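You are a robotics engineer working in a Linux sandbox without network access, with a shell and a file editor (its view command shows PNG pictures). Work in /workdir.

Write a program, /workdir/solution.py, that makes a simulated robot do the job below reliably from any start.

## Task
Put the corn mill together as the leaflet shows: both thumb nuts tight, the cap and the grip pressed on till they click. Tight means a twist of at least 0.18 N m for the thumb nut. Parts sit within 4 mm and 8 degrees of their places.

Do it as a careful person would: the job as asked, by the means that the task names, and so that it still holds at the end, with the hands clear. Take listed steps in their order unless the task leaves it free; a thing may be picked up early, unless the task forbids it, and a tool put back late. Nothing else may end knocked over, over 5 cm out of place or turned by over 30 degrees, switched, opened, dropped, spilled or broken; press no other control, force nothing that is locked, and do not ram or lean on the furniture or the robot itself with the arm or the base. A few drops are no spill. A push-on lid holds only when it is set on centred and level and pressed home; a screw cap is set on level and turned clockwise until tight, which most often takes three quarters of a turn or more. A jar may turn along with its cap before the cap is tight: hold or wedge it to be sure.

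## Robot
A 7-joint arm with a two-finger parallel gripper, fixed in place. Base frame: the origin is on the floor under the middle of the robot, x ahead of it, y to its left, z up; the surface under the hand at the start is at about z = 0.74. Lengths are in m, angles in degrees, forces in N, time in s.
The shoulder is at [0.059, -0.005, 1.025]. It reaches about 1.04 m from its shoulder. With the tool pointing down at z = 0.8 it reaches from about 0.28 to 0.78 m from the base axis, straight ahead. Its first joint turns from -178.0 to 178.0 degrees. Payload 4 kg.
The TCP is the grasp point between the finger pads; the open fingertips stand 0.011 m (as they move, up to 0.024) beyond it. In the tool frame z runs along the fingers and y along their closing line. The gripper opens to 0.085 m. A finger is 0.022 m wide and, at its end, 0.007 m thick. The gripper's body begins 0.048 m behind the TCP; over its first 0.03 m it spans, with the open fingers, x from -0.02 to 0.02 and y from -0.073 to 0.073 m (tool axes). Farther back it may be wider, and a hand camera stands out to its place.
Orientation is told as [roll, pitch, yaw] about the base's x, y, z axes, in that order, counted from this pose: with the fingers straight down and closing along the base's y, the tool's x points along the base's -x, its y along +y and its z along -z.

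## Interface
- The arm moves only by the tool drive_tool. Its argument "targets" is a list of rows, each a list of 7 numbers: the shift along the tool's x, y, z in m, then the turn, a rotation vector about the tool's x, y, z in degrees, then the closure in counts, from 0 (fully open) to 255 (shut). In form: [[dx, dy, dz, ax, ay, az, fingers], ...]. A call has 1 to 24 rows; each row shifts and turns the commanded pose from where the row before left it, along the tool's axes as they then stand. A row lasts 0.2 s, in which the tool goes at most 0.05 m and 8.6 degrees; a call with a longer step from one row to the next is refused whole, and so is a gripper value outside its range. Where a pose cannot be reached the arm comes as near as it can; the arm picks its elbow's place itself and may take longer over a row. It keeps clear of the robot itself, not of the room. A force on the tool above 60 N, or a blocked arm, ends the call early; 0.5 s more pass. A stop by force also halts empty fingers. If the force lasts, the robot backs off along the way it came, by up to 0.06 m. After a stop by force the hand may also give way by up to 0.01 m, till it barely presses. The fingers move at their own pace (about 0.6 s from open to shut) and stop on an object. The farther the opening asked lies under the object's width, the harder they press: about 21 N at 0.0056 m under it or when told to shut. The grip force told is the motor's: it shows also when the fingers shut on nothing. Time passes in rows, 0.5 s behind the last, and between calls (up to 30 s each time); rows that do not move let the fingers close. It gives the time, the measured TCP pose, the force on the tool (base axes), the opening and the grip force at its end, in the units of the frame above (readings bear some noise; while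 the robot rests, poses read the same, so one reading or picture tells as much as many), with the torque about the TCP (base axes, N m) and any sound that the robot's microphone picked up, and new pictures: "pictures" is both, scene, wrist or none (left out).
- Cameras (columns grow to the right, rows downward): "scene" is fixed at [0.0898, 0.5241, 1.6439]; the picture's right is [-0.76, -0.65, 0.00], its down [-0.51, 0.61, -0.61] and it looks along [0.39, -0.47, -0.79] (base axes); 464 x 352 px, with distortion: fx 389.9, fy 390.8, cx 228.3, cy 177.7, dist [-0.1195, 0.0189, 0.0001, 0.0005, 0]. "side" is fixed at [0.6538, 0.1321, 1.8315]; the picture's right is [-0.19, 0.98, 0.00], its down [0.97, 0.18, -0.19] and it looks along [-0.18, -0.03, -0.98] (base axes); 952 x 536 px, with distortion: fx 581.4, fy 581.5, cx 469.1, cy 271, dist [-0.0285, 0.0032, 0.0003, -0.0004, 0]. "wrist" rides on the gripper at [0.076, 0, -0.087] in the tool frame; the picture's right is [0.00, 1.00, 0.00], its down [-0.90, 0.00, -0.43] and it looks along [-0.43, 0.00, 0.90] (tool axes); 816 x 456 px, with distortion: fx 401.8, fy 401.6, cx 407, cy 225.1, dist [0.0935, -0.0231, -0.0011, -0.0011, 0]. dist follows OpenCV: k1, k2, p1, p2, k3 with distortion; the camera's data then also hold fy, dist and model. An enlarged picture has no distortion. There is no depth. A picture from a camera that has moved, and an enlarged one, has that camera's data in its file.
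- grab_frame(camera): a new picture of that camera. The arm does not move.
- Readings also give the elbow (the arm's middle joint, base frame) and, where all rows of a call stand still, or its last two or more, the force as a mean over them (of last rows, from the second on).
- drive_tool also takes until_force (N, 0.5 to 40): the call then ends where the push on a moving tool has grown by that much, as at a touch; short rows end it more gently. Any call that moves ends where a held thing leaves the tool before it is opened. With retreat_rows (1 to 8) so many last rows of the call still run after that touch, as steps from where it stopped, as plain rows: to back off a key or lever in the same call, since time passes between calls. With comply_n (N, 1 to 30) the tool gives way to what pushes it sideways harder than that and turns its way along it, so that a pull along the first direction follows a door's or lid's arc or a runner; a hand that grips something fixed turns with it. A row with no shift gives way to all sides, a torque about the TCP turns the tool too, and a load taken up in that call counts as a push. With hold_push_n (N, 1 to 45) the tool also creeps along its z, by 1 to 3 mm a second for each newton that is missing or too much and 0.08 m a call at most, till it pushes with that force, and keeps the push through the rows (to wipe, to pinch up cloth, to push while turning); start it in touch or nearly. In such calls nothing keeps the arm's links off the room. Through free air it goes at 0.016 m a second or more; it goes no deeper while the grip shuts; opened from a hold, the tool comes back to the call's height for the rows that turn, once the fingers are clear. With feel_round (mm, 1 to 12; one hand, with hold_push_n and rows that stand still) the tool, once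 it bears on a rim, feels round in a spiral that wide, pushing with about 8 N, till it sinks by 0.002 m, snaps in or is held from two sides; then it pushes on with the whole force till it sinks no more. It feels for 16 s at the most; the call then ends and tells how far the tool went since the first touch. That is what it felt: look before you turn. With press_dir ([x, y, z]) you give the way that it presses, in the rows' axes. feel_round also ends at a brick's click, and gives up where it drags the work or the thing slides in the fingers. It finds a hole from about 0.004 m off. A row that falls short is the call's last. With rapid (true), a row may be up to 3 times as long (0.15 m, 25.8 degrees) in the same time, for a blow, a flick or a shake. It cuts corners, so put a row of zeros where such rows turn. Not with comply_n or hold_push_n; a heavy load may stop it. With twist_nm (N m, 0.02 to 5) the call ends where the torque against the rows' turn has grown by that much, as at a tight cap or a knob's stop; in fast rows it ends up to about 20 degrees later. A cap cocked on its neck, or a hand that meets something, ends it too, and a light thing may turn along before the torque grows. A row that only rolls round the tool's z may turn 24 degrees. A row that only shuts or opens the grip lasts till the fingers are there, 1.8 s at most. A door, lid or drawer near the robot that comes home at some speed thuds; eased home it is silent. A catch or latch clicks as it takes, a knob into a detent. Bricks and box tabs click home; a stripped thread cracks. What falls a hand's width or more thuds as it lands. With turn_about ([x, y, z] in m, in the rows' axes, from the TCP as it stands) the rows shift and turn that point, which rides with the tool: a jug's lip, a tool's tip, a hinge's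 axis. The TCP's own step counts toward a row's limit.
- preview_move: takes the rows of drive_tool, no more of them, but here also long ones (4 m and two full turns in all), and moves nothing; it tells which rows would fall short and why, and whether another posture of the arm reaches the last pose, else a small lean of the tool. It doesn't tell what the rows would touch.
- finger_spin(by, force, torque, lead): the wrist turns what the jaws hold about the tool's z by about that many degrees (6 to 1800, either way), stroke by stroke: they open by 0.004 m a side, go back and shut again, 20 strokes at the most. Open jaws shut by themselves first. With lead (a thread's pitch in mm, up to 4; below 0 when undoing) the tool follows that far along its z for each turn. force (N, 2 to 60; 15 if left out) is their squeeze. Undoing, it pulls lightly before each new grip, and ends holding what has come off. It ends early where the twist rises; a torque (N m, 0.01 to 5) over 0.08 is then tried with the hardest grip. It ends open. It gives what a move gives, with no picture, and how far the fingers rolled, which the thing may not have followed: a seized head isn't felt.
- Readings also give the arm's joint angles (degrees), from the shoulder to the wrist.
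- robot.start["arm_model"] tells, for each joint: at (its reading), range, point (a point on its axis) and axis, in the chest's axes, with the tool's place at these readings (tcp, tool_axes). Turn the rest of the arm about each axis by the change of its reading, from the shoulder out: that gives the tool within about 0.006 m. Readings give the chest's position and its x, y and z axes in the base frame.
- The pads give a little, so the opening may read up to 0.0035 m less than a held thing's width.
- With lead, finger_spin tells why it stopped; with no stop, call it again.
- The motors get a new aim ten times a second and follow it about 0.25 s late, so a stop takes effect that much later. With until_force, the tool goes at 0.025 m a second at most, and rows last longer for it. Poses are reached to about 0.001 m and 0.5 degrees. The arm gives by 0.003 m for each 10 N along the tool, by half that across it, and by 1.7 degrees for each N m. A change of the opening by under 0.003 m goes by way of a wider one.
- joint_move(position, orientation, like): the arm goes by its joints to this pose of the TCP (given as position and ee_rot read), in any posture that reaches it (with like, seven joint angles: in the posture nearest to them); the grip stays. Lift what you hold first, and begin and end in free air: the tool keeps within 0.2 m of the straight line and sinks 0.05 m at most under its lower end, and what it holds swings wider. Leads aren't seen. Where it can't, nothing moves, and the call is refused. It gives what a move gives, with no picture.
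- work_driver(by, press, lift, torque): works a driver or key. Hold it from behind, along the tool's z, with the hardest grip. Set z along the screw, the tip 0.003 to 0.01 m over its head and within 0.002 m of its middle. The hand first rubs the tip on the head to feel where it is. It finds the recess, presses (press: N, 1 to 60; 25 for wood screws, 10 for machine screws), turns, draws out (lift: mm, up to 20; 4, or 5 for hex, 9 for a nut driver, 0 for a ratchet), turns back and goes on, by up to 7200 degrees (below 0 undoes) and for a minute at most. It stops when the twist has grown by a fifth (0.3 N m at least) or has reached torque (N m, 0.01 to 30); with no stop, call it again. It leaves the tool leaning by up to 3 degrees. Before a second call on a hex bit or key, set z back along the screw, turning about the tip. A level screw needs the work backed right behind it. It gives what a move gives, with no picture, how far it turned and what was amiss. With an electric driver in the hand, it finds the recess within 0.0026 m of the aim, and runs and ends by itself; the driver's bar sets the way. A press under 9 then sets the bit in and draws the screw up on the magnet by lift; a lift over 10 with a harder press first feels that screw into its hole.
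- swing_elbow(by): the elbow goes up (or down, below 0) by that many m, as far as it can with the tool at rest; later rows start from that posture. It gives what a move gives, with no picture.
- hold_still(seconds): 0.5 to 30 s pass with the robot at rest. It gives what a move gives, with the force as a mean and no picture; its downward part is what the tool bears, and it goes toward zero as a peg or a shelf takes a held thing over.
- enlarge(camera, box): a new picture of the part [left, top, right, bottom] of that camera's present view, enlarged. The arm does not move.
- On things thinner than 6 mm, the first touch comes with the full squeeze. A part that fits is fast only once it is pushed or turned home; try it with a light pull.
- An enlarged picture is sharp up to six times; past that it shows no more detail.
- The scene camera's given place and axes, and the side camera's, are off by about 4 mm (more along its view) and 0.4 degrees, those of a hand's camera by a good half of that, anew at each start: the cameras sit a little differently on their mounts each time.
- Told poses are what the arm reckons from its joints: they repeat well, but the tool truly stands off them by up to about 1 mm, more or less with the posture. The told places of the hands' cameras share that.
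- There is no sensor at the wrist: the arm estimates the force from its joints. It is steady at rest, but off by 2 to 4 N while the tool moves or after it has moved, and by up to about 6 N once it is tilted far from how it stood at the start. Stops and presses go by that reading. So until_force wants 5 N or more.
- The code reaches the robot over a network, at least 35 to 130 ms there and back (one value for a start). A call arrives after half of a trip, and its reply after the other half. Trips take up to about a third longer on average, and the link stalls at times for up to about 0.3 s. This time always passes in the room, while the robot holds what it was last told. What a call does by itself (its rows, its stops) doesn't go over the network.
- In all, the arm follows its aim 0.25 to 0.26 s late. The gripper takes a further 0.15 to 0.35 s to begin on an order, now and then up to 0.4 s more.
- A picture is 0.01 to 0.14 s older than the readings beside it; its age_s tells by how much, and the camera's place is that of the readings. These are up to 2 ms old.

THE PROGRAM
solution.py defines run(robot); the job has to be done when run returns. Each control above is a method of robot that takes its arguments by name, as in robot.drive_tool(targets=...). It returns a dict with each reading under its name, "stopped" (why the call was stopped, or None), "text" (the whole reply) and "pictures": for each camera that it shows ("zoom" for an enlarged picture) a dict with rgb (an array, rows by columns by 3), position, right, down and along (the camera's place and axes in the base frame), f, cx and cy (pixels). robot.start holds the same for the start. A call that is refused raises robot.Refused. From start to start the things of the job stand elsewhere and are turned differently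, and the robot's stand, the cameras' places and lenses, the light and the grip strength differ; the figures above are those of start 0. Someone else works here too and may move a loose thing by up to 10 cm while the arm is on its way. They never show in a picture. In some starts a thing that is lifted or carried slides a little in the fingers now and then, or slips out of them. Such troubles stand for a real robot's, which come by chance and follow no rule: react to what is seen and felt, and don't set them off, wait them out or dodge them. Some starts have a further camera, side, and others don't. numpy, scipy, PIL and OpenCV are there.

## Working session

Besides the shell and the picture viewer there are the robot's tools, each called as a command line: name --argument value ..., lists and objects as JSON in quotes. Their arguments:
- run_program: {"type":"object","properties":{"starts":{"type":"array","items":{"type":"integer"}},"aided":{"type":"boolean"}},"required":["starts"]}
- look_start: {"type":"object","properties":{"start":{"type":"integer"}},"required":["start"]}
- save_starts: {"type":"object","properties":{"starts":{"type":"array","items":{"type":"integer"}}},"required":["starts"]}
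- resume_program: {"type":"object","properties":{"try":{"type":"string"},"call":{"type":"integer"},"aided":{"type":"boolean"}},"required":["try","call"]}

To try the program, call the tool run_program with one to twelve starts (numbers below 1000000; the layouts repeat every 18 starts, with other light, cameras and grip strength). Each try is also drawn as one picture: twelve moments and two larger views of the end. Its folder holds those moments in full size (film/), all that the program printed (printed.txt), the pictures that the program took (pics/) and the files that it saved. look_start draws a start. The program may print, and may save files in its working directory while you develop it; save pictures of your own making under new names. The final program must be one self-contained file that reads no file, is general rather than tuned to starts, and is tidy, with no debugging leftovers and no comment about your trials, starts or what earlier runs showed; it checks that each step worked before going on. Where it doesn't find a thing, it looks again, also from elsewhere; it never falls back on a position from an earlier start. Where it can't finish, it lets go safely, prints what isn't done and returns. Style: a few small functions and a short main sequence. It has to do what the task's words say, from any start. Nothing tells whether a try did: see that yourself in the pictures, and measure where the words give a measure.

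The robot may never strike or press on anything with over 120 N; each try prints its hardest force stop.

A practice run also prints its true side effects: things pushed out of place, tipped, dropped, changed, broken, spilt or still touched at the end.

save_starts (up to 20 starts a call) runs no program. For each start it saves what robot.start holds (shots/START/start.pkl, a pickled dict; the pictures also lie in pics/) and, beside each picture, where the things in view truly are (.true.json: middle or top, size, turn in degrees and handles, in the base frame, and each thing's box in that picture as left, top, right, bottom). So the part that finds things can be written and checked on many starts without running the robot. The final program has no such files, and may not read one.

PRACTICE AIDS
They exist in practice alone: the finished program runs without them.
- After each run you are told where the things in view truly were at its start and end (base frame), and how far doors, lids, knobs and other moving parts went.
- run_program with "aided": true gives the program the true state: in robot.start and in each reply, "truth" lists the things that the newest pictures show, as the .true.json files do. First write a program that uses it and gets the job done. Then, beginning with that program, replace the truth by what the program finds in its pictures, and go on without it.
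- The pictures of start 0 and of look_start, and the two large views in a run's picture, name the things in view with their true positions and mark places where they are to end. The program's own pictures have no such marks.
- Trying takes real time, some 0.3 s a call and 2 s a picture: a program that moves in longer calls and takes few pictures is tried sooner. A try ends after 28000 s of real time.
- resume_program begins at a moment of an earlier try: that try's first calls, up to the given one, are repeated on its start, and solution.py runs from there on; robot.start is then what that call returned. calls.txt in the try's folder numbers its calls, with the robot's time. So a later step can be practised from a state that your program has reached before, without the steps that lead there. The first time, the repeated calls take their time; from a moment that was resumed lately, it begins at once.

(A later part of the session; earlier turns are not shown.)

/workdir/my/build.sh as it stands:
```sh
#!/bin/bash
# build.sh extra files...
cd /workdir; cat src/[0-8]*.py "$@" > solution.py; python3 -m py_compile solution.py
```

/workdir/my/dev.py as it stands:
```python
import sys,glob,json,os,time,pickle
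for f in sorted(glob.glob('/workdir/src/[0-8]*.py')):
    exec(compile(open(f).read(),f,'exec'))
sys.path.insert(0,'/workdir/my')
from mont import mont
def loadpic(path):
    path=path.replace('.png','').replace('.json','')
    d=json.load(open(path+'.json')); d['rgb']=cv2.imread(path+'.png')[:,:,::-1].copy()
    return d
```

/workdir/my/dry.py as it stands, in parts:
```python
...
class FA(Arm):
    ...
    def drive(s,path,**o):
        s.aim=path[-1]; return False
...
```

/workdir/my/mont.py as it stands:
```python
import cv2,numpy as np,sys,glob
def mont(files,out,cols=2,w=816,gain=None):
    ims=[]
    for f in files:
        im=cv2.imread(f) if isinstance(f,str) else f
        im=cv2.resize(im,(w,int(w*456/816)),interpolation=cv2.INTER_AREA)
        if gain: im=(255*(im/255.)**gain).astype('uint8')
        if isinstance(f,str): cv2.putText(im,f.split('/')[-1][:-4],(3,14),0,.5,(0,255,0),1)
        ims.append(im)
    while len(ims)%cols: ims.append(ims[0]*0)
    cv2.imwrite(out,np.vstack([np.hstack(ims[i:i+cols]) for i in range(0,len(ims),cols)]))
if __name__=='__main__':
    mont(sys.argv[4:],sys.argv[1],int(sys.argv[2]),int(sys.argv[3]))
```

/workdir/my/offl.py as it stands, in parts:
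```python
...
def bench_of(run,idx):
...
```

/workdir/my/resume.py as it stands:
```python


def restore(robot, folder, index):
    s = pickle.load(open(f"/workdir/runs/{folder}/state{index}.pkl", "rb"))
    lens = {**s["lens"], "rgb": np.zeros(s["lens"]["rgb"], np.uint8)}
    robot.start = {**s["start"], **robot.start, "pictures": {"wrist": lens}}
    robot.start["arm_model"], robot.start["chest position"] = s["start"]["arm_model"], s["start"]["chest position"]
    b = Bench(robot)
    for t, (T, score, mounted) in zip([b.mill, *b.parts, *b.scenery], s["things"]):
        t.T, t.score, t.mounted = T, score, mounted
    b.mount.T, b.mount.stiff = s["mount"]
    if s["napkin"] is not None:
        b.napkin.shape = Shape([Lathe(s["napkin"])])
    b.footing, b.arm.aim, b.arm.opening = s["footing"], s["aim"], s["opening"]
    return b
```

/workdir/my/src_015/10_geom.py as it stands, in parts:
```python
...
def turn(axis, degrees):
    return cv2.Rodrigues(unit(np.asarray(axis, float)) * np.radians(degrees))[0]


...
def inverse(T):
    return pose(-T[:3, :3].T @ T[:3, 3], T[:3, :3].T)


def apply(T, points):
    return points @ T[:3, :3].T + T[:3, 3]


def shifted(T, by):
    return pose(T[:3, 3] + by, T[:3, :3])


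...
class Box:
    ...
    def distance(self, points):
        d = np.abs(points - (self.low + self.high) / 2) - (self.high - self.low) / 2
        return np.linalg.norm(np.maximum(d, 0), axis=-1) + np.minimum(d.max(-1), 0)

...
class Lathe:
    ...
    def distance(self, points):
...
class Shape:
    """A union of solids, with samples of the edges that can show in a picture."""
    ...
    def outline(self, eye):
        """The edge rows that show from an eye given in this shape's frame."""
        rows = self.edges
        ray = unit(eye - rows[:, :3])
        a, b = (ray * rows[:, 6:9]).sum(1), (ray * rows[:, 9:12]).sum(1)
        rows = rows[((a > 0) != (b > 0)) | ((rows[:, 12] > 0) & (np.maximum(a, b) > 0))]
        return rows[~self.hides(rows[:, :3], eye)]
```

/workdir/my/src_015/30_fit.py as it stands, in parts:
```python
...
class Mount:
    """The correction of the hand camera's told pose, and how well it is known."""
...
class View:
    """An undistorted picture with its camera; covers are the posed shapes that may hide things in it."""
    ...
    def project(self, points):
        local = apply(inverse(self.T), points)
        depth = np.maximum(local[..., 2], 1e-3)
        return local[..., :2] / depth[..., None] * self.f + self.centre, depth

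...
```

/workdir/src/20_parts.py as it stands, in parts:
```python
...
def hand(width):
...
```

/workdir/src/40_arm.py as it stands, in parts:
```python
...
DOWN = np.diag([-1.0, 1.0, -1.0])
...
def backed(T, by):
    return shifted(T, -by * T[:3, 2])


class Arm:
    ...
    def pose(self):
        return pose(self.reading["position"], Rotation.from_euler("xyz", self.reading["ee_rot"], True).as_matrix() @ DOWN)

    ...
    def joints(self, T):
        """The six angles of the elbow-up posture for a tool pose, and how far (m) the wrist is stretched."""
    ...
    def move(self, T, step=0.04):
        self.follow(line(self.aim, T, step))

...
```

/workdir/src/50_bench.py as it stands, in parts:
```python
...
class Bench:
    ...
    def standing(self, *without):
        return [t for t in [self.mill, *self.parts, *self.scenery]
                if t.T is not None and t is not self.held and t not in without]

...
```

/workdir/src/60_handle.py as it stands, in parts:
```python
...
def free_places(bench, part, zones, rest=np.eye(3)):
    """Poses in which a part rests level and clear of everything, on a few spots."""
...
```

```bash
cd /workdir && ls runs | tail -15; for r in 82 85 86; do echo "=== $r"; cat runs/019_start$r/log.txt | cut -c1-170 | tail -60; done; cat my/offl.py my/zt.py my/dry.py my/ed.py
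```

```text
016_start18
017_start63
018_start63
019_start73
019_start74
019_start76
019_start77
019_start78
019_start79
019_start82
019_start83
019_start85
019_start86
019_start87
019_start89
=== 82
[10] == drawer cpu 1 q [27.0, -0.8, -7.5, 90.7, -0.5, 57.5, 0.7]
[56] mill 0.67 at [ 0.4442 -0.0838  0.7395] 172.4 [np.float64(0.51), np.float64(-0.31)]
[66] inspect spindle: spindle 0.55 at [0.529 0.225 0.752] tilt 0
[80] inspect ring: ring 0.75 at [0.452 0.15  0.74 ] tilt 0
[92] inspect crank: crank 0.69 at [ 0.604 -0.028  0.74 ] tilt 0
[104] inspect drawer: drawer 0.66 at [0.714 0.028 0.747] tilt 9
[115] inspect nut: nut 0.81 at [ 0.75  -0.301  0.744] tilt 31
[128] inspect bar: bar 0.95 at [ 0.617 -0.372  0.752] tilt 0
[140] inspect grip: grip 0.69 at [ 0.473 -0.442  0.752] tilt 84
[152] inspect cap: cap 0.85 at [ 0.537 -0.469  0.752] tilt 0
[164] inspect nut: nut 0.79 at [ 0.745 -0.375  0.743] tilt 30
[178] inspect hopper: hopper 0.86 at [0.707 0.281 0.752] tilt 0
[178] room: tow 0 blocking []
[189] pick drawer cost 0.3 lean 0 seen 0.66/0.66 [-0.9 -0.2  0.4]
[215]  hold 0.52 0.54 w 56.1 [ 1.   0.1 -0.6] [0.  0.1 0.1]
[225]  in [-0.5 -0.5  0.8]
[247]  pushed -1.1
[250] == ring cpu 43 q [-6.2, 25.4, -12.9, 110.0, 7.8, 45.1, 71.5]
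[261] pick ring cost 0.9 lean 0 seen 0.77/0.75 [-0.2  0.8 -0. ]
[276]  hold 0.82 0.82 w 54.8 [0.3 0.1 0.1] [ 0.  -0.5  0. ]
[276]  base 0.85 [-0.2  0.2  0.1]
[286]  down [1.1 0.5 0.8]
[290]  confirm 0.87 [-1.1 -0.4  0.4] 0.7
[290] == spindle cpu 46 q [-9.3, 19.4, 4.0, 108.3, -1.7, 51.7, 6.8]
[298] pick spindle cost 0.3 lean 0 seen 0.50/0.55 [-0.7 -0.1  0. ]
[314]  hold 0.62 0.62 w 12.1 [-0.9  0.2  0.5] [ 0.2  0.4 -0. ]
[314]  base 0.66 [ 0.5  0.4 -0.2]
[325]  down [0.2 0.3 0.1]
[329]  confirm 0.55 [-0.5  0.   0. ] 0.2
[329] == hopper cpu 47 q [-0.8, 15.7, 14.7, 101.4, -4.3, 63.7, 9.6]
[336] pick hopper cost 1.1 lean -24 seen 0.84/0.86 [-0.9  0.8 -0.3]
[353]  hold 0.82 0.82 w 4.8 [ 2.9 -0.3 -0.8] [-0.3 -0.2  0.3]
[353]  base 0.66 [ 1.2  0.6 -0.1]
[371]  down [-0.7 -0.4  0.4]
[375]  confirm 0.86 [ 1.2 -0.5  0. ] 0.4
[375] == bar cpu 50 q [3.3, 36.7, 11.0, 77.2, 9.6, 84.0, 42.3]
[380] pick bar cost 0.9 lean 0 seen 0.94/0.95 [0.  0.1 0.2]
[399]  hold 0.86 0.86 w 24.0 [ 0.7  0.1 -0.3] [0.  0.  0.2]
[399]  base 0.74 [ 0.7  0.4 -0. ]
[408]  down [ 0.2  0.6 35.6]
[412]  pin 0.86 [ 0.22 -0.53  0.  ] left [ 0.38 -0.67  0.3 ]
[424]  down [0.5 0.4 1.2]
[428]  confirm 0.84 [-0.3 -0.7  0.3] 0.2
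[428] == nut cpu 51 q [-2.7, 15.1, 12.4, 101.2, -3.6, 64.0, 8.9]
[436] pick nut cost 5.1 lean -45 seen 0.81/0.79 [-0.2  0.3  0. ]
[449]  hold 0.59 0.76 w 27.3 [2.3 0.1 0.7] [ 0.  -0.7 -0. ]
[456]  down [-0.2 -0.3  0.6]
[460]  put 0.79 [-1.7 -2.7 -0.1]
[464] pick nut cost 0.4 lean 0 seen 0.83/0.79 [1.8 1.2 0.1]
[483]  hold 0.63 0.63 w 26.8 [2.6 0.  1.2] [-0. -1.  0.]
[483] TROUBLE the nut has slid in the fingers
[489] TROUBLE in recovery: the arm was stopped: stopped in row 17: the held thing left the tool; the commanded pose is now the measured one
[520] inspect nut: nut 0.63 at [ 0.443 -0.23   0.755] tilt 180
[520] TROUBLE no way to take hold of the nut
[549] TROUBLE no way to take hold of the nut
[578] TROUBLE no way to take hold of the nut
[607] TROUBLE no way to take hold of the nut
[638] TROUBLE no way to take hold of the nut
[669] TROUBLE no way to take hold of the nut
[702] TROUBLE no way to take hold of the nut
=== 85
[330] pick ring cost 0.9 lean 0 seen 0.84/0.79 [0.1 0.3 0.1]
[349]  hold 0.87 0.87 w 55.3 [-0.4  0.   0.3] [-0.  -0.3  0. ]
[349]  base 0.80 [-0.3 -0.3  0. ]
[358]  down [0.3 0.1 0.7]
[362]  confirm 0.89 [ 0.3 -0.6  0.5] 1.1
[362] == spindle cpu 67 q [22.0, 34.3, 18.6, 84.0, -11.2, 63.4, -78.1]
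[366] pick spindle cost 0.3 lean 0 seen 0.53/0.53 [ 0.3  0.8 -0. ]
[385]  hold 0.75 0.75 w 12.1 [-2.  -0.  -0.4] [-0.2  1.5 -0. ]
[385]  base 0.69 [-0.2 -0.2 -0.1]
[393]  down [0.3 0.7 0.9]
[397]  confirm 0.65 [0.8 0.  0. ] 0.8
[397] == hopper cpu 68 q [20.6, 31.2, 18.9, 77.8, -11.7, 72.7, -77.5]
[402] pick hopper cost 0.9 lean -24 seen 0.92/0.89 [ 0.7 -0.1  0.8]
[420]  hold 0.37 0.88 w 4.9 [-7.2  1.1 -0.4] [2.6 6.4 0.5]
[420]  base 0.71 [-0.1  0.7  0. ]
[435]  down [ 0.   0.3 -0.5]
[439]  confirm 0.86 [-0.4 -0.8 -0.2] 0.1
[439] == bar cpu 72 q [36.1, 30.2, 16.4, 86.8, 9.2, 56.0, -59.0]
[444] pick bar cost 0.7 lean 0 seen 0.92/0.89 [-0.3 -0.2  0. ]
[460]  hold 0.87 0.87 w 23.9 [-0.  -0.  -0.7] [-0.   0.6  0.2]
[460]  base 0.74 [-0.4  1.   0. ]
[468]  down [ 0.3 -0.1 34.7]
[472]  pin 0.90 [-0.11 -0.47  0.  ] left [1.11 0.17 0.2 ]
[482]  down [0.8 0.2 0.5]
[486]  confirm 0.89 [ 0.  -0.8  0.2] 0.2
[486] == nut cpu 73 q [-0.9, 32.7, -21.0, 75.8, 12.4, 73.6, 82.9]
[490] pick nut cost 0.5 lean 0 seen 0.91/0.84 [ 0.1  0.1 -0. ]
[504]  hold 0.91 0.91 w 28.1 [0.1 0.  0.1] [ 0.   0.6 -0. ]
[504]  base 0.67 [-0.2  0.3  0. ]
[512]  down [-0.  -0.5  6.1]
[535]  spin 360.0 
[596]  spin 720.0 
[660]  spin 720.0 
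[701]  spin 365.0 the twist at the wrist rose to the torque asked for
[715]  spin 29.0 the twist at the wrist rose to the torque asked for
[718]  confirm 0.80 [ 0.4 -0.1  0.1] 0.0
[718] == nut cpu 74 q [-14.6, 35.2, -32.1, 72.6, 18.0, 77.3, -20.4]
[733] pick nut cost 3.2 lean -35 seen 0.87/0.79 [-0.3  0.5 -0. ]
[735] TROUBLE the fingers met something on their way to the nut
[770] inspect nut: nut 0.82 at [ 0.6   -0.028  0.744] tilt 32
[787] pick nut cost 3.3 lean -35 seen 0.87/0.82 [-0.2  0.1  0. ]
[789] TROUBLE the fingers met something on their way to the nut
[820] inspect nut: nut 0.82 at [ 0.6   -0.028  0.744] tilt 32
[836] pick nut cost 3.3 lean -35 seen 0.87/0.82 [-0.3 -0.1 -0. ]
[838] TROUBLE the fingers met something on their way to the nut
[870] inspect nut: nut 0.82 at [ 0.6   -0.028  0.744] tilt 32
[886] pick nut cost 3.3 lean -35 seen 0.88/0.82 [ 0.3 -0.1  0. ]
[887] TROUBLE the fingers met something on their way to the nut
[919] inspect nut: nut 0.83 at [ 0.6   -0.028  0.744] tilt 32
[932] pick nut cost 3.3 lean -35 seen 0.88/0.83 [-0.  -0.1  0. ]
[934] TROUBLE the fingers met something on their way to the nut
[967] inspect nut: nut 0.82 at [ 0.6   -0.028  0.744] tilt 32
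[983] pick nut cost 3.3 lean -35 seen 0.86/0.82 [-0.3 -0.   0. ]
[985] TROUBLE the fingers met something on their way to the nut
[1018] inspect nut: nut 0.82 at [ 0.6   -0.028  0.744] tilt 32
[1033] pick nut cost 3.2 lean -35 seen 0.88/0.82 [-0.1 -0.1 -0. ]
[1035] TROUBLE the fingers met something on their way to the nut
[1071] inspect nut: nut 0.82 at [ 0.6   -0.028  0.743] tilt 32
[1088] pick nut cost 3.3 lean -35 seen 0.87/0.82 [-0.2  0.1  0. ]
[1090] TROUBLE the fingers met something on their way to the nut
=== 86
[10] == drawer cpu 1 q [29.9, -0.8, -4.9, 90.4, -0.3, 58.1, 0.2]
[55] mill 0.68 at [0.6914 0.0246 0.7398] 92.2 [0, np.float64(0.5)]
[60] inspect spindle: spindle 0.47 at [0.545 0.143 0.74 ] tilt 0
[66] inspect grip: grip 0.82 at [ 0.701 -0.099  0.752] tilt 0
[74] inspect bar: bar 0.81 at [ 0.73  -0.204  0.752] tilt 0
[80] inspect nut: nut 0.85 at [ 0.623 -0.287  0.752] tilt 0
[87] inspect cap: cap 0.86 at [ 0.502 -0.192  0.74 ] tilt 0
[93] inspect crank: crank 0.69 at [ 0.49  -0.086  0.74 ] tilt 0
[99] inspect nut: nut 0.84 at [ 0.522 -0.003  0.74 ] tilt 0
[106] inspect ring: ring 0.74 at [0.479 0.237 0.74 ] tilt 0
[114] inspect drawer: drawer 0.57 at [0.743 0.237 0.752] tilt 0
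[125] inspect hopper: hopper 0.90 at [0.766 0.408 0.746] tilt 12
[125] room: tow 0 blocking ['nut']
[136] pick nut cost 0.1 lean 0 seen 0.82/0.84 [0.4 0.3 0. ]
[151]  hold 0.93 0.93 w 27.6 [-0.6  0.1  0.1] [ 0.  -0.4  0. ]
[160]  down [-0.7 -0.1 -0.2]
[164]  put 0.88 [-0.7  0.2 -0. ]
[164] room: tow 0 blocking []
[178] pick drawer cost 2.4 lean 12 seen 0.61/0.57 [ 0.7  0.4 -0.3]
[198]  hold 0.43 0.65 w 55.9 [0.2 1.3 1.7] [ 4.9 -5.2 -0.7]
[198] TROUBLE the drawer has slid in the fingers
[206] TROUBLE in recovery: the arm was stopped: stopped in row 10: the held thing left the tool; the commanded pose is now the measured one
[239] inspect drawer: drawer 0.62 at [0.549 0.033 0.739] tilt 1
[239] room: tow 0 blocking []
[252] pick drawer cost 0.2 lean 0 seen 0.65/0.62 [ 0.4 -0.7  0.3]
[264]  hold 0.64 0.64 w 55.9 [-0.6  0.1  0.2] [-0.1 -0.1  0.1]
[276]  in [-0.2 -0.7 -0.7]
[291]  pushed -0.1
[294] == ring cpu 65 q [-8.6, 39.7, -17.9, 84.3, 13.3, 58.1, -10.2]
[302] pick ring cost 0.9 lean 0 seen 0.83/0.74 [ 0.2 -0.3 -0. ]
[316]  hold 0.32 0.79 w 54.1 [0.4 0.1 8.6] [-0.1 -0.4 -0. ]
[316]  base 0.79 [ 0.2 -0.8  0.3]
[321] TROUBLE the arm was stopped: stopped in row 2: the held thing left the tool; the commanded pose is now the measured one
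[352] inspect ring: ring 0.15 at [ 0.555 -0.112  0.783] tilt 109
[403] TROUBLE not found: ring, ring
[484] TROUBLE not found: ring, ring
[570] TROUBLE not found: ring, ring
[663] TROUBLE not found: ring, ring
[759] TROUBLE not found: ring, ring
[806] inspect ring: ring 0.18 at [ 0.555 -0.128  0.784] tilt 108
[861] TROUBLE not found: ring, ring
[949] TROUBLE not found: ring, ring
exec(open('/workdir/my/dev.py').read())
import types
def note(b,t): print(t)
def bench_of(run,idx):
    s=pickle.load(open(f'runs/{run}/state{idx}.pkl','rb'))
    robot=types.SimpleNamespace(start={**s['start'],'pictures':{'wrist':{**s['lens'],'rgb':np.zeros(s['lens']['rgb'],np.uint8)}}})
    b=Bench(robot)
    for t,(T,sc,m) in zip([b.mill,*b.parts,*b.scenery],s['things']): t.T,t.score,t.mounted=T,sc,m
    b.mount.T,b.mount.stiff=s['mount']
    if s['napkin'] is not None: b.napkin.shape=Shape([Lathe(s['napkin'])])
    b.footing=s['footing']
    return b
def view_of(b,run,n,w):
    v=View(loadpic(f'runs/{run}/pics/{n}_zoom'),b.mount); v.tool=v.told@inverse(CAMERA); v.covers=[(hand(round(w)),v.tool)]
    b.arm.reading={**b.arm.reading,'width':w*MM,'grip_force':25}
    return v
if __name__=='__main__':
  for run,idx,pi,w,tip,ns,sc in (('015_start69',0,2,11.9,74,('201','233','253'),.5),('015_start57',9,9,29.3,24,('721','757','760'),.76)):
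    b=bench_of(run,idx); p=b.parts[pi]; p.score=sc
    for n in ns:
        g=Grasp(pose([0,0,(tip+fingertip(p.grasps[0].width))*MM],DOWN),p.grasps[0].width,0,0)
        b.held,b.grasp,b.hold=p,g,inverse(g.T); t=time.process_time()
        check_hold(b,view_of(b,run,n,w)); print('   ',n,round(time.process_time()-t,1))
# zt.py cols width run:t,t,t ...  montage of the zoom pictures nearest to the robot's times (t0-t1 = range)
import sys,glob,os,re
sys.path.insert(0,'/workdir/my')
from mont import mont
def pics(r):
    l=sorted(glob.glob(f'/workdir/runs/{r}/pics/*_zoom.png'),key=lambda f:int(os.path.basename(f).split('_')[0]))
    ts=[float(x.split()[1]) for x in open(f'/workdir/runs/{r}/calls.txt') if 'enlarge' in x]
    return list(zip(ts[len(ts)-len(l):],l))
if __name__=='__main__':
    fs=[]
    for a in sys.argv[3:]:
        r,i=a.split(':'); l=pics(r)
        for k in i.split(','):
            if '-' in k: a,b=map(float,k.split('-')); fs+=[f for t,f in l if a<=t<=b]
            else: fs.append(min(l,key=lambda c:abs(c[0]-float(k)))[1])
    if os.path.exists('/workdir/my/m.png'): os.remove('/workdir/my/m.png')
    mont(fs,'/workdir/my/m.png',int(sys.argv[1]),int(sys.argv[2])); print([os.path.basename(f) for f in fs])
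# kinematic dry run of the planning with the close-look poses of the dataset
import sys; args=sys.argv[1:]; __name__='x'
exec(open('/workdir/my/d3.py').read())
def note(b,t): 
    if t.startswith('room') and t!='room: tow 0 blocking []': b.log.append(t[6:].replace('blocking ','').replace('tow 0 ',''))
class FA(Arm):
    pose=property(lambda s:s.aim); width=property(lambda s:s.w)
    def lift_elbow(s): pass
    def drive(s,path,**o):
        s.aim=path[-1]; return False
    def follow(s,path,**o):
        for T in path:
            if s.strain(T)>1.35: s.b.log.append('STRAIN %.2f'%s.strain(T)); break
        s.aim=path[-1]
def pick_up(b,p,plan):
    c,g,p.T,spare,goal=plan; b.arm.opening=b.arm.w=min(g.width+2*spare,OPEN)
    b.travel(b.raised(backed(p.T@g.take,.06),0)); b.arm.aim=shifted(p.T@g.take,.02*Z); b.arm.w=g.width
    b.held,b.hold,b.grasp=p,inverse(g.T),g
    b.log.append(f'{p.name}({c:.1f}'+(f',L{g.lean}' if g.lean else '')+(',skew' if g.take is not g.T else '')+(f',w{g.width}' if p.name in('drawer','crank') else '')+(f',t{between((p.T@g.T)[:3,2],-Z):.0f}>{between((goal@g.T)[:3,2],-Z):.0f}' if g.lean or tilt_of(p.T)>2 else '')+')'); return goal
def place(b,goal,entry):
    p=b.held; b.travel(shifted(goal,entry+HOVER*Z)@inverse(b.hold)); p.T=goal; b.arm.aim=b.raised(backed(goal@b.grasp.T,.065),0); b.held=None
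def put_down(b,goal): b.log[-1]+='*'; place(b,goal,0*Z)
def tow(b,shift):
    tools = [T for yaw in range(0, 360, 10) for T in [upright(b.mill.T, (0, 0, 83.5 + fingertip(72)), yaw)]
             if all(b.gap(hand(85), backed(T, up), 4 * MM) >= 4 * MM for up in (0, 0.03))]
    T = min(tools, key=lambda T: b.pose_cost(T) + b.pose_cost(shifted(T, shift)) + 4 * abs(T[:3, 0] @ unit(shift)))
    b.log.append(f'[{len(tools)} tools, off {90-between(T[:3,0],shift):.0f} cost {b.pose_cost(T):.1f}]')
    b.shift_mill(shifted(b.mill.T,shift)); b.log.append(f'TOW{(shift[:2]*100).round()}')
def exact(s):
    b,views=coarse(s); f=f'/workdir/my/exact_{s}.pkl'
    if not os.path.exists(f):
        t=[t for t in b.truth if t['name']=='mill body'][0]
        b.mill.T=min(b.mill.alike(b.mill.T),key=lambda T:abs(wrap(heading(T[:3,0])-t['yaw'])))
        sv=Survey(views['survey']); sv.cover([(LEAFLET,b.leaflet.T)]); sh,T=sv.napkin()
        nuts=[t for t in b.truth if t['name']=='thumb nut']
        for p in b.parts:
            if p.name=='nut': p.T=p.resting(np.eye(3),np.array(nuts.pop()['centre']),TABLE)
        for p in b.parts:
            vs=[v for v in views.get(p.name,[]) if v.shows(p.middle[None])[0] and np.linalg.norm(v.project(p.middle)[0]-v.centre)<200]
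            p.T=best_fit(b,p,guesses(b,p,p.T,p.middle),vs)[0]
        pickle.dump(([t.T for t in [b.mill,*b.parts]],[(x.low,x.high) for x in sh.solids],T),open(f,'wb'))
    Ts,boxes,_=pickle.load(open(f,'rb')); nf=f'/workdir/my/nap_{s}.pkl'
    if not os.path.exists(nf):
        sv=Survey(views['survey']); sv.cover([(LEAFLET,b.leaflet.T)]); sh,T=sv.napkin(); pickle.dump((sh.solids[0].outline/MM,T),open(nf,'wb'))
    o,b.napkin.T=pickle.load(open(nf,'rb')); b.napkin.shape=Shape([Lathe(o)])
    for t,T in zip([b.mill,*b.parts],Ts): t.T=T; t.score=1; b.footing.append(T[:3,3])
    a=b.arm; T=a.pose; a.__class__=FA; a.aim=pose([.5,0,1.1],turn(Z,90)@DOWN); a.w=85; a.b=b; b.log=[]
    return b
for s in map(int,args):
    b=exact(s); t0=time.process_time()
    try:
        make_room(b); out=-b.mill.T[:3,1]
        for p in b.parts:
            if p.name=='drawer': goals,e=[shifted(b.mill.T@p.home,DRAWER_OUT*out+2*MM*Z)],DRAWER_RUN*out
            elif p.name=='grip':
                H=b.mill.T@b.parts[7].home@pose(R=turn(Y,3.4))@inverse(b.parts[7].home)@p.home; goals,e=p.alike(H),p.entry[0]*H[:3,2]
            else: goals,e=p.alike(b.mill.T@p.home),p.entry[0]*Z
            g=fetch(b,p,goals,e); place(b,g,e); p.mounted=True
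            if p.name=='drawer': p.T=b.mill.T@p.home
    except Trouble as e: b.log.append('TROUBLE '+str(e))
    print(s%18,' '.join(b.log),f'{time.process_time()-t0:.0f}s',flush=True)
def sub(f,a,b,n=1):
    f=f if '/' in f else __import__('glob').glob(f'/workdir/src/{f}*.py')[0]
    s=open(f).read(); assert s.count(a)>=1,(f,a); open(f,'w').write(s.replace(a,b) if n==0 else s.replace(a,b,n))
def span(f,a,b,new):
    """replace from the start of a up to (not including) b"""
    f=f if '/' in f else __import__('glob').glob(f'/workdir/src/{f}*.py')[0]
    s=open(f).read(); i=s.index(a); j=s.index(b,i+1) if b else len(s); open(f,'w').write(s[:i]+new+s[j:])
```

```bash
cd /workdir && awk '$2>=718 && $2<=742' runs/019_start85/calls.txt | cut -c1-260; ls runs/019_start85 | head -30; python3 my/zt.py 2 700 019_start85:733,762,770,787
```

```text
348 718.8 s swing_elbow
349 732.9 s drive_tool
350 733.0 s enlarge
351 734.2 s drive_tool
352 735.3 s drive_tool
353 736.5 s drive_tool
354 738.1 s drive_tool
355 740.6 s drive_tool
356 741.6 s drive_tool
calls.txt
film
film.png
log.txt
pics
printed.txt
solution.py
state0.pkl
state1.pkl
state2.pkl
state3.pkl
state4.pkl
state5.pkl
state6.pkl
['393_zoom.png', '413_zoom.png', '417_zoom.png', '421_zoom.png']
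```

View /workdir/my/m.png

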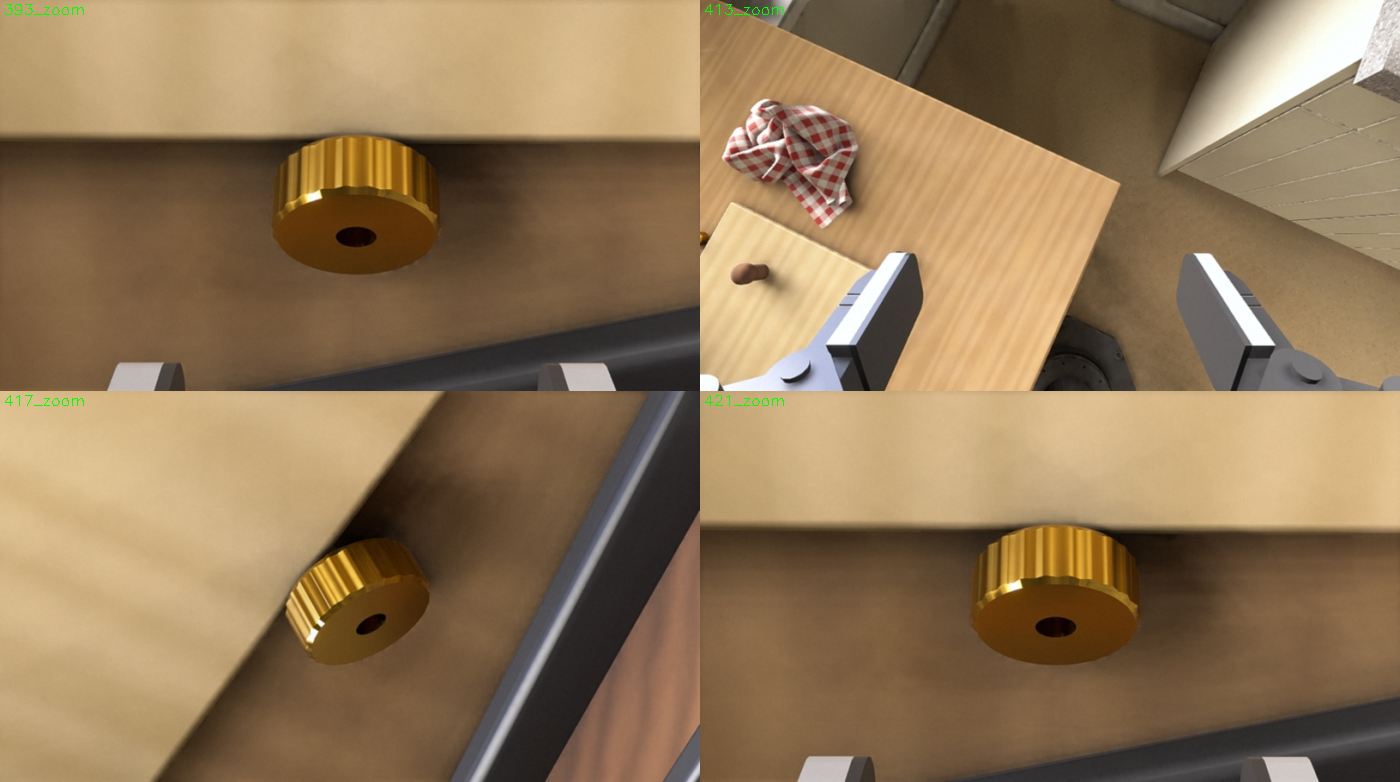

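```bash
cd /workdir && cat my/dev.py && cat runs/019_start85/pics/393_zoom.json | head -40; cat > /tmp/a.py <<'E'
__name__='x'
exec(open('/workdir/my/offl.py').read())
b=bench_of('019_start85',6); p=b.parts[6]
print(b.mill.T.round(3), p.T.round(3))
zones=[]
places=free_places(b,p,zones)
plan=b.plan(p,places); g=plan.grasp; print(plan.cost,g.lean,plan.spare,g.width)
T=plan.start@g.take; print(T.round(3), b.arm.joints(T))
print('tool in mill frame',(inverse(b.mill.T)@T).round(3))
for s in (0.06,0.05,0.04,0.03,0.022,0.012,0):
    at=backed(T,s); h=hand(round(g.width+2*plan.spare)); out=[]
    for t in b.standing(p):
        pts=apply(inverse(at)@t.T,t.shape.cloud)
        d=[x.distance(pts).min() for x in h.solids]
        if min(d)<0.02: out.append((t.name,int(np.argmin(d)),round(min(d)*1000,1)))
    print(s,out)
E
python3 /tmp/a.py
```

```text
import sys,glob,json,os,time,pickle
for f in sorted(glob.glob('/workdir/src/[0-8]*.py')):
    exec(compile(open(f).read(),f,'exec'))
sys.path.insert(0,'/workdir/my')
from mont import mont
def loadpic(path):
    path=path.replace('.png','').replace('.json','')
    d=json.load(open(path+'.json')); d['rgb']=cv2.imread(path+'.png')[:,:,::-1].copy()
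    return d
{"position": [0.5983, -0.1057, 0.9139], "right": [-1.0, -0.0046, -0.0008], "down": [-0.0044, 0.8741, 0.4857], "along": [-0.0014, 0.4857, -0.8741], "f": 1225.0, "cx": 416.3, "cy": 279.3, "age_s": 0.129}[[-0.229 -0.973  0.001  0.566]
 [ 0.973 -0.229 -0.     0.096]
 [ 0.001  0.001  1.     0.74 ]
 [ 0.     0.     0.     1.   ]] [[ 1.     0.008 -0.001  0.6  ]
 [-0.006  0.855  0.519 -0.028]
 [ 0.005 -0.519  0.855  0.744]
 [ 0.     0.     0.     1.   ]]
3.181154376908502 -35 7 28
[[ 0.003 -1.    -0.     0.6  ]
 [-0.998 -0.003  0.065 -0.02 ]
 [-0.065 -0.    -0.998  0.772]
 [ 0.     0.     0.     1.   ]] (array([-4.2655274 , 48.92878991, 85.62463424,  5.15482888, 45.84823689,
       81.9827433 ]), np.float64(0.544170109976892))
tool in mill frame [[-0.972  0.226  0.062 -0.121]
 [ 0.226  0.974 -0.016 -0.006]
 [-0.064 -0.001 -0.998  0.032]
 [ 0.     0.     0.     1.   ]]
0.06 [('mill', 1, np.float64(16.7)), ('bar', 1, np.float64(15.1)), ('nut', 1, np.float64(5.1))]
0.05 [('mill', 1, np.float64(15.2)), ('bar', 1, np.float64(6.5)), ('nut', 1, np.float64(4.5))]
0.04 [('mill', 1, np.float64(11.3)), ('bar', 1, np.float64(4.5)), ('nut', 1, np.float64(4.5))]
0.03 [('mill', 1, np.float64(9.9)), ('bar', 1, np.float64(4.2)), ('nut', 1, np.float64(4.5))]
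0.022 [('mill', 1, np.float64(9.4)), ('bar', 1, np.float64(4.2)), ('nut', 1, np.float64(4.5)), ('board', 11, np.float64(19.9))]
0.012 [('mill', 1, np.float64(8.9)), ('bar', 1, np.float64(4.2)), ('nut', 1, np.float64(4.5)), ('board', 11, np.float64(10.4))]
0 [('mill', 1, np.float64(8.1)), ('bar', 1, np.float64(4.2)), ('nut', 2, np.float64(2.2)), ('board', 11, np.float64(4.5))]
```

View /workdir/runs/019_start85/film.png

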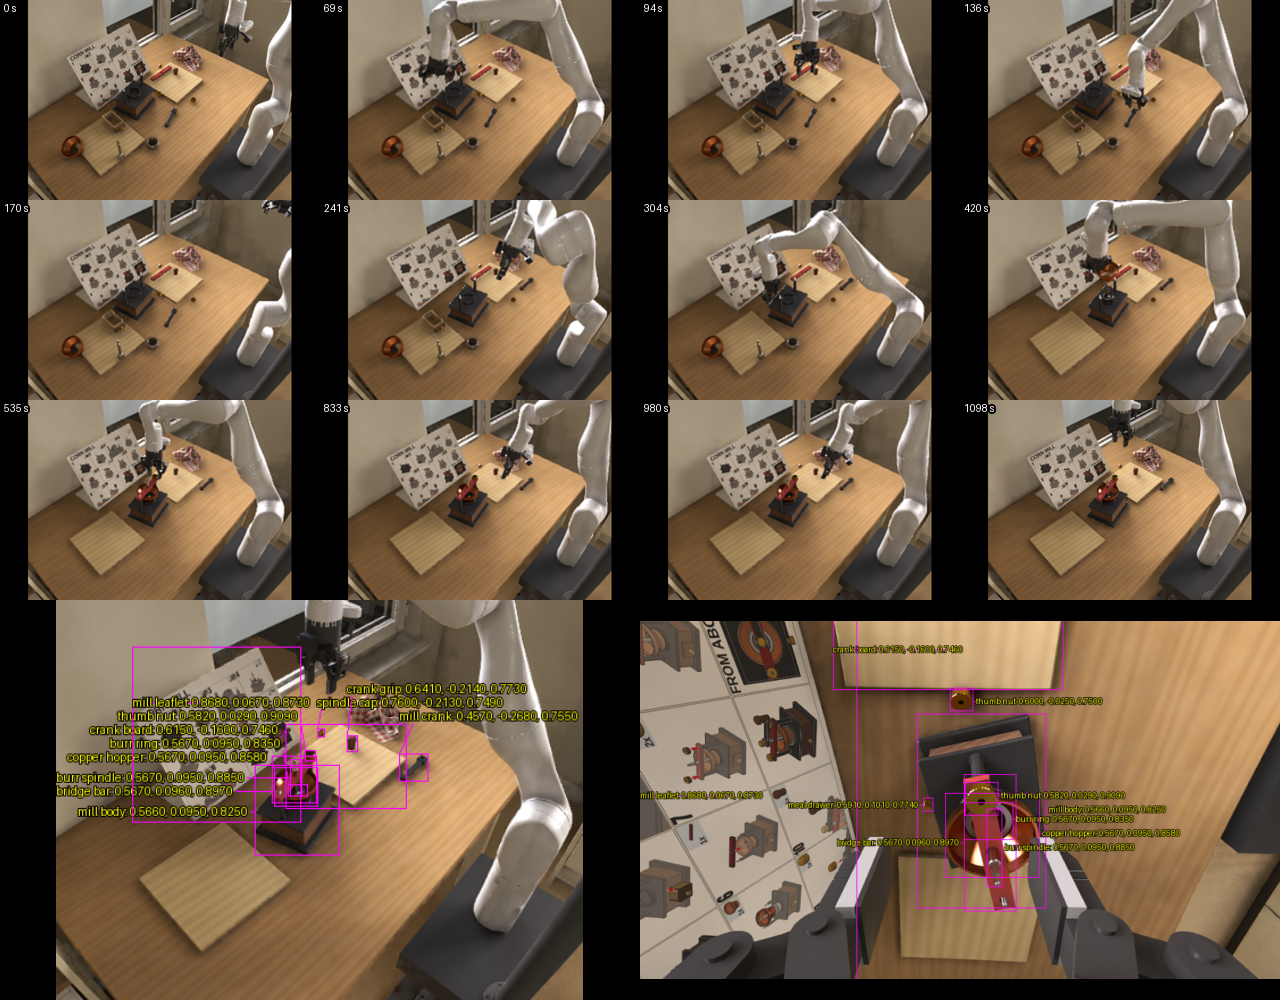

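```bash
cd /workdir && for d in runs/014* runs/015* runs/019*; do f=$d/log.txt; [ -f $f ] || f=$d/printed.txt; echo "== $d"; awk '/ pick /{p=$0} / hold /{h=$0} /left the/{print "   " p; print "   " h; print "   " substr($0,1,110); w=1; next} /has slid/{print "   S " h} w&&/inspect/{print "      -> " $0; w=0}' $f; done
```

```text
== runs/014_start37
   [257] pick ring cost 0.9 lean 0 seen 0.82/0.77 [-0.4  0.5  0.2]
   [220]  hold 0.64 0.64 [-1.5  0.6  1. ] [ 0.3 -0.3 -0.3]
   [270] TROUBLE the arm was stopped: stopped in row 7: the held thing left the tool; the commanded pose is now t
      -> [298] inspect ring: ring 0.76 at [0.507 0.429 0.752] tilt 0
== runs/014_start47
== runs/014_start48
== runs/014_start53
== runs/015_start54
== runs/015_start56
== runs/015_start57
   [160] pick drawer cost 1.7 lean 0 seen 0.67/0.61 [ 0.  -0.2  0.2]
   [138]  hold 0.92 0.92 w 26.8 [-0.1  0.  -0.3] [0.  0.1 0. ]
   [175] TROUBLE the arm was stopped: stopped in row 7: the held thing left the tool; the commanded pose is now t
      -> [204] inspect drawer: drawer 0.59 at [ 0.63  -0.299  0.752] tilt 0
   [378] pick hopper cost 1.1 lean 24 seen 0.91/0.89 [ 0.   0.5 -0.2]
   [361]  hold 0.62 0.62 w 12.0 [-1.1  0.1 -0.3] [ 0.1  0.3 -0. ]
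   [392] TROUBLE the arm was stopped: stopped in row 10: the held thing left the tool; the commanded pose is now 
      -> [420] inspect hopper: hopper 0.89 at [ 0.786 -0.248  0.752] tilt 0
   S [1350]  hold 0.42 0.63 w 29.1 [ 5.5 -0.1  1.6] [ -0.  -23.4   0. ]
== runs/015_start60
   S [504]  hold 0.32 0.92 w 3.9 [-7.3 -0.2 -2.3] [-0.7  0.2 -0.6]
== runs/015_start62
== runs/015_start63
== runs/015_start67
== runs/015_start69
   [269] pick spindle cost 0.2 lean 0 seen 0.51/0.49 [ 0.4 -0.1 -0. ]
   [279]  hold 0.42 0.42 w 11.9 [ 0.6 -0.5  0.2] [-0.3  4.1  0. ]
   [283] TROUBLE in recovery: the arm was stopped: stopped in row 1: the held thing left the tool; the commanded 
      -> [362] inspect spindle: spindle 0.55 at [ 0.481 -0.225  0.74 ] tilt 0
== runs/015_start70
== runs/019_start73
== runs/019_start74
== runs/019_start76
   [240] pick ring cost 0.9 lean 0 seen 0.80/0.78 [ 0.3  0.3 -0. ]
   [201]  hold 0.61 0.61 w 55.9 [-0.2  0.3  0.6] [ 0.2  0.4 -0.4]
   [256] TROUBLE the arm was stopped: stopped in row 9: the held thing left the tool; the commanded pose is now t
      -> [292] inspect ring: ring 0.77 at [0.535 0.454 0.752] tilt 0
== runs/019_start77
== runs/019_start78
   S [413]  hold 0.32 0.93 w 3.7 [-6.6 -0.1 -2.1] [-0.6 -1.8 -0.2]
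== runs/019_start79
== runs/019_start82
   S [483]  hold 0.63 0.63 w 26.8 [2.6 0.  1.2] [-0. -1.  0.]
   [464] pick nut cost 0.4 lean 0 seen 0.83/0.79 [1.8 1.2 0.1]
   [483]  hold 0.63 0.63 w 26.8 [2.6 0.  1.2] [-0. -1.  0.]
   [489] TROUBLE in recovery: the arm was stopped: stopped in row 17: the held thing left the tool; the commanded
      -> [520] inspect nut: nut 0.63 at [ 0.443 -0.23   0.755] tilt 180
== runs/019_start83
   [128] pick spindle cost 0.3 lean 0 seen 0.48/0.63 [ 0.2  0.7 -0. ]
   
   [143] TROUBLE the arm was stopped: stopped in row 8: the held thing left the tool; the commanded pose is now t
      -> [181] inspect spindle: spindle 0.61 at [0.476 0.157 0.758] tilt 96
== runs/019_start85
   [132] pick crank cost 0.2 lean 0 seen 0.89/0.74 [ 0.1 -0.1 -0.2]
   
   [145] TROUBLE the arm was stopped: stopped in row 2: the held thing left the tool; the commanded pose is now t
      -> [182] inspect crank: crank 0.74 at [0.463 0.015 0.741] tilt 2
== runs/019_start86
   S [198]  hold 0.43 0.65 w 55.9 [0.2 1.3 1.7] [ 4.9 -5.2 -0.7]
   [178] pick drawer cost 2.4 lean 12 seen 0.61/0.57 [ 0.7  0.4 -0.3]
   [198]  hold 0.43 0.65 w 55.9 [0.2 1.3 1.7] [ 4.9 -5.2 -0.7]
   [206] TROUBLE in recovery: the arm was stopped: stopped in row 10: the held thing left the tool; the commanded
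      -> [239] inspect drawer: drawer 0.62 at [0.549 0.033 0.739] tilt 1
   [302] pick ring cost 0.9 lean 0 seen 0.83/0.74 [ 0.2 -0.3 -0. ]
   [316]  hold 0.32 0.79 w 54.1 [0.4 0.1 8.6] [-0.1 -0.4 -0. ]
   [321] TROUBLE the arm was stopped: stopped in row 2: the held thing left the tool; the commanded pose is now t
      -> [352] inspect ring: ring 0.15 at [ 0.555 -0.112  0.783] tilt 109
== runs/019_start87
   [226] pick drawer cost 0.2 lean 0 seen 0.64/0.72 [-0.  -0.   0.4]
   [175]  hold 0.91 0.91 w 27.1 [-0.4  0.1  0.2] [0.1 0.2 0. ]
   [236] TROUBLE the arm was stopped: stopped in row 8: the held thing left the tool; the commanded pose is now t
      -> [267] inspect drawer: drawer 0.61 at [ 0.654 -0.088  0.752] tilt 0
== runs/019_start89
```

```bash
cd /workdir && cat > /tmp/t.py <<'E'


def run(robot):
    b = restore(robot, "019_start85", 6)
    arm = b.arm
    arm.aim = arm.pose; arm.opening = 42
    r = arm.reading
    print(r["position"], r["ee_rot"], r["force"], r["wrist_torque"], r["joint angles"])
    for i in range(14):
        arm.drive([backed(arm.aim, -0.003), backed(arm.aim, -0.003), backed(arm.aim, -0.003)])
        r = arm.reading
        print(i, r["position"], r["force"], r["wrist_torque"], r["stopped"])
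        if np.linalg.norm(r["force"]) > 12:
            break
    for cam in ("scene", "side"):
        try:
            p = robot.grab_frame(camera=cam)["pictures"][cam]
            local = np.array([p["right"], p["down"], p["along"]]) @ (arm.pose[:3, 3] + [0, 0, 0.08] - p["position"])
            u, v = local[:2] / local[2] * p["f"] + [p["cx"], p["cy"]]
            h = 0.16 / local[2] * p["f"]
            robot.enlarge(camera=cam, box=[int(u - h * 1.3), int(v - h), int(u + h * 1.3), int(v + h)])
        except Exception as e:
            print(cam, e)
    arm.move(backed(arm.aim, 0.03))
    arm.move(shifted(arm.aim, 0.2 * Z))
    sc = robot.grab_frame(camera="scene")["pictures"]["scene"]
    spot = np.array([0.45, 0.1, 1.1])
    for yaw in (0, 45, 90, 135):
        T = pose(spot, turn(Z, yaw) @ DOWN)
        arm.move(T)
        p = sc
        local = np.array([p["right"], p["down"], p["along"]]) @ (arm.pose[:3, 3] + [0, 0, 0.1] - p["position"])
        u, v = local[:2] / local[2] * p["f"] + [p["cx"], p["cy"]]
        h = 0.15 / local[2] * p["f"]
        try:
            robot.enlarge(camera="scene", box=[int(max(u - h * 1.3, 0)), int(max(v - h, 0)), int(min(u + h * 1.3, 463)), int(min(v + h, 351))])
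        except Exception as e:
            print(e)
        print("POSE", arm.pose.round(4).tolist())
E
my/build.sh my/devtail.py my/resume.py /tmp/t.py
```

```text
(no output)
```

resume_program --try "019_start85" --call 350

```text
start 85: the program ran to its end; ended at 749 s after 18 calls; force stops 0; side effects: none; picture: runs/020_start85/film.png
truly, at the start (base frame, m): mill body middle [0.649, 0.111, 0.825], turned 100.0 degrees; meal drawer middle [0.613, 0.276, 0.772], turned -93.0 degrees; burr ring middle [0.412, 0.233, 0.753], turned -143.0 degrees; burr spindle middle [0.465, 0.372, 0.815], turned -171.0 degrees; copper hopper middle [0.635, 0.491, 0.776], turned -143.0 degrees; bridge bar middle [0.705, -0.16, 0.757], turned -90.0 degrees; mill crank middle [0.451, 0.06, 0.755], turned 106.0 degrees; thumb nut middle [0.6, -0.025, 0.75], turned -124.0 degrees; thumb nut middle [0.438, -0.113, 0.747], turned 117.0 degrees; spindle cap middle [0.76, -0.213, 0.749], turned 172.0 degrees; crank grip middle [0.641, -0.214, 0.773], turned -17.0 degrees; crank board middle [0.615, -0.16, 0.746], turned -90.0 degrees; checked napkin middle [0.69, -0.402, 0.758], its own corners [[0.743, -0.369, 0.741], [0.776, -0.425, 0.763], [0.693, -0.465, 0.741], [0.596, -0.306, 0.741]], 24% lying open
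truly, at the end (base frame, m): mill body middle [0.566, 0.095, 0.825], turned 103.0 degrees; burr ring middle [0.567, 0.095, 0.835], turned 95.0 degrees; burr spindle middle [0.567, 0.095, 0.885], turned -166.0 degrees; copper hopper middle [0.567, 0.095, 0.858], turned 108.0 degrees; bridge bar middle [0.567, 0.096, 0.897], turned 103.0 degrees; mill crank middle [0.457, -0.268, 0.755], turned 90.0 degrees; thumb nut middle [0.582, 0.029, 0.909], turned 159.0 degrees; spindle cap middle [0.76, -0.213, 0.749], turned 172.0 degrees; crank grip middle [0.641, -0.214, 0.773], turned -17.0 degrees
[0.5988, -0.0242, 0.8312] [-0.1, -3.6, 90.3] [1.1, 1.7, 0.7] [-0.06, 0.27, 0.04] [4.6, 44.0, 16.2, 84.1, -18.1, 54.9, -71.7]
0 [0.5994, -0.0238, 0.8309] [-0.3, 1.1, 4.0] [0.11, 0.17, 0.05] None
1 [0.5998, -0.0234, 0.8307] [-1.9, 1.4, 8.4] [0.26, 0.04, 0.04] None
2 [0.6003, -0.0228, 0.8306] [-3.8, 1.4, 13.8] [0.5, 0.0, 0.07] None
POSE [[-1.0, 0.0017, 0.0, 0.4514], [0.0017, 1.0, 0.0, 0.1002], [0.0, 0.0, -1.0, 1.1006], [0.0, 0.0, 0.0, 1.0]]
POSE [[-0.7083, -0.7059, -0.0037, 0.45], [-0.7059, 0.7083, 0.0012, 0.0998], [0.0017, 0.0035, -1.0, 1.1001], [0.0, 0.0, 0.0, 1.0]]
POSE [[-0.0, -1.0, 0.0, 0.451], [-1.0, 0.0, 0.0052, 0.0999], [-0.0052, 0.0, -1.0, 1.0997], [0.0, 0.0, 0.0, 1.0]]
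POSE [[0.7071, -0.7071, 0.0012, 0.4501], [-0.7071, -0.7071, -0.0012, 0.1], [0.0017, 0.0, -1.0, 1.0997], [0.0, 0.0, 0.0, 1.0]]
```

```bash
cd /workdir && ls runs/020_start85/pics | tail -20; cat > /tmp/a.py <<'E'
__name__='x'
exec(open('/workdir/my/offl.py').read())
import ast
poses=[np.array(ast.literal_eval(l[5:])) for l in open('runs/020_start85/printed.txt') if l.startswith('POSE')]
fs=sorted(glob.glob('runs/020_start85/pics/*_zoom.png'),key=lambda f:int(os.path.basename(f).split('_')[0]))[-4:]
out=[]
for i,(f,T) in enumerate(zip(fs,poses)):
    v=View(loadpic(f),Mount()); im=cv2.resize(v.rgb[:,:,::-1],None,fx=1.5,fy=1.5,interpolation=cv2.INTER_CUBIC)
    for s in hand(42).solids[:5]:
        rows=Shape([s]).outline(apply(inverse(T),v.T[:3,3]))
        for p in v.project(apply(T,rows[:,:3]))[0]*1.5: cv2.circle(im,(int(p[0]),int(p[1])),0,(0,255,0),-1)
    cv2.imwrite(f'/tmp/h{i}.png',im); out.append(f'/tmp/h{i}.png')
mont(out,'my/m.png',2,700)
E
python3 /tmp/a.py
```

```text
394_zoom.json
394_zoom.png
398_scene.json
398_scene.png
399_zoom.json
399_zoom.png
400_side.json
400_side.png
401_zoom.json
401_zoom.png
404_scene.json
404_scene.png
406_zoom.json
406_zoom.png
408_zoom.json
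408_zoom.png
410_zoom.json
410_zoom.png
412_zoom.json
412_zoom.png
```

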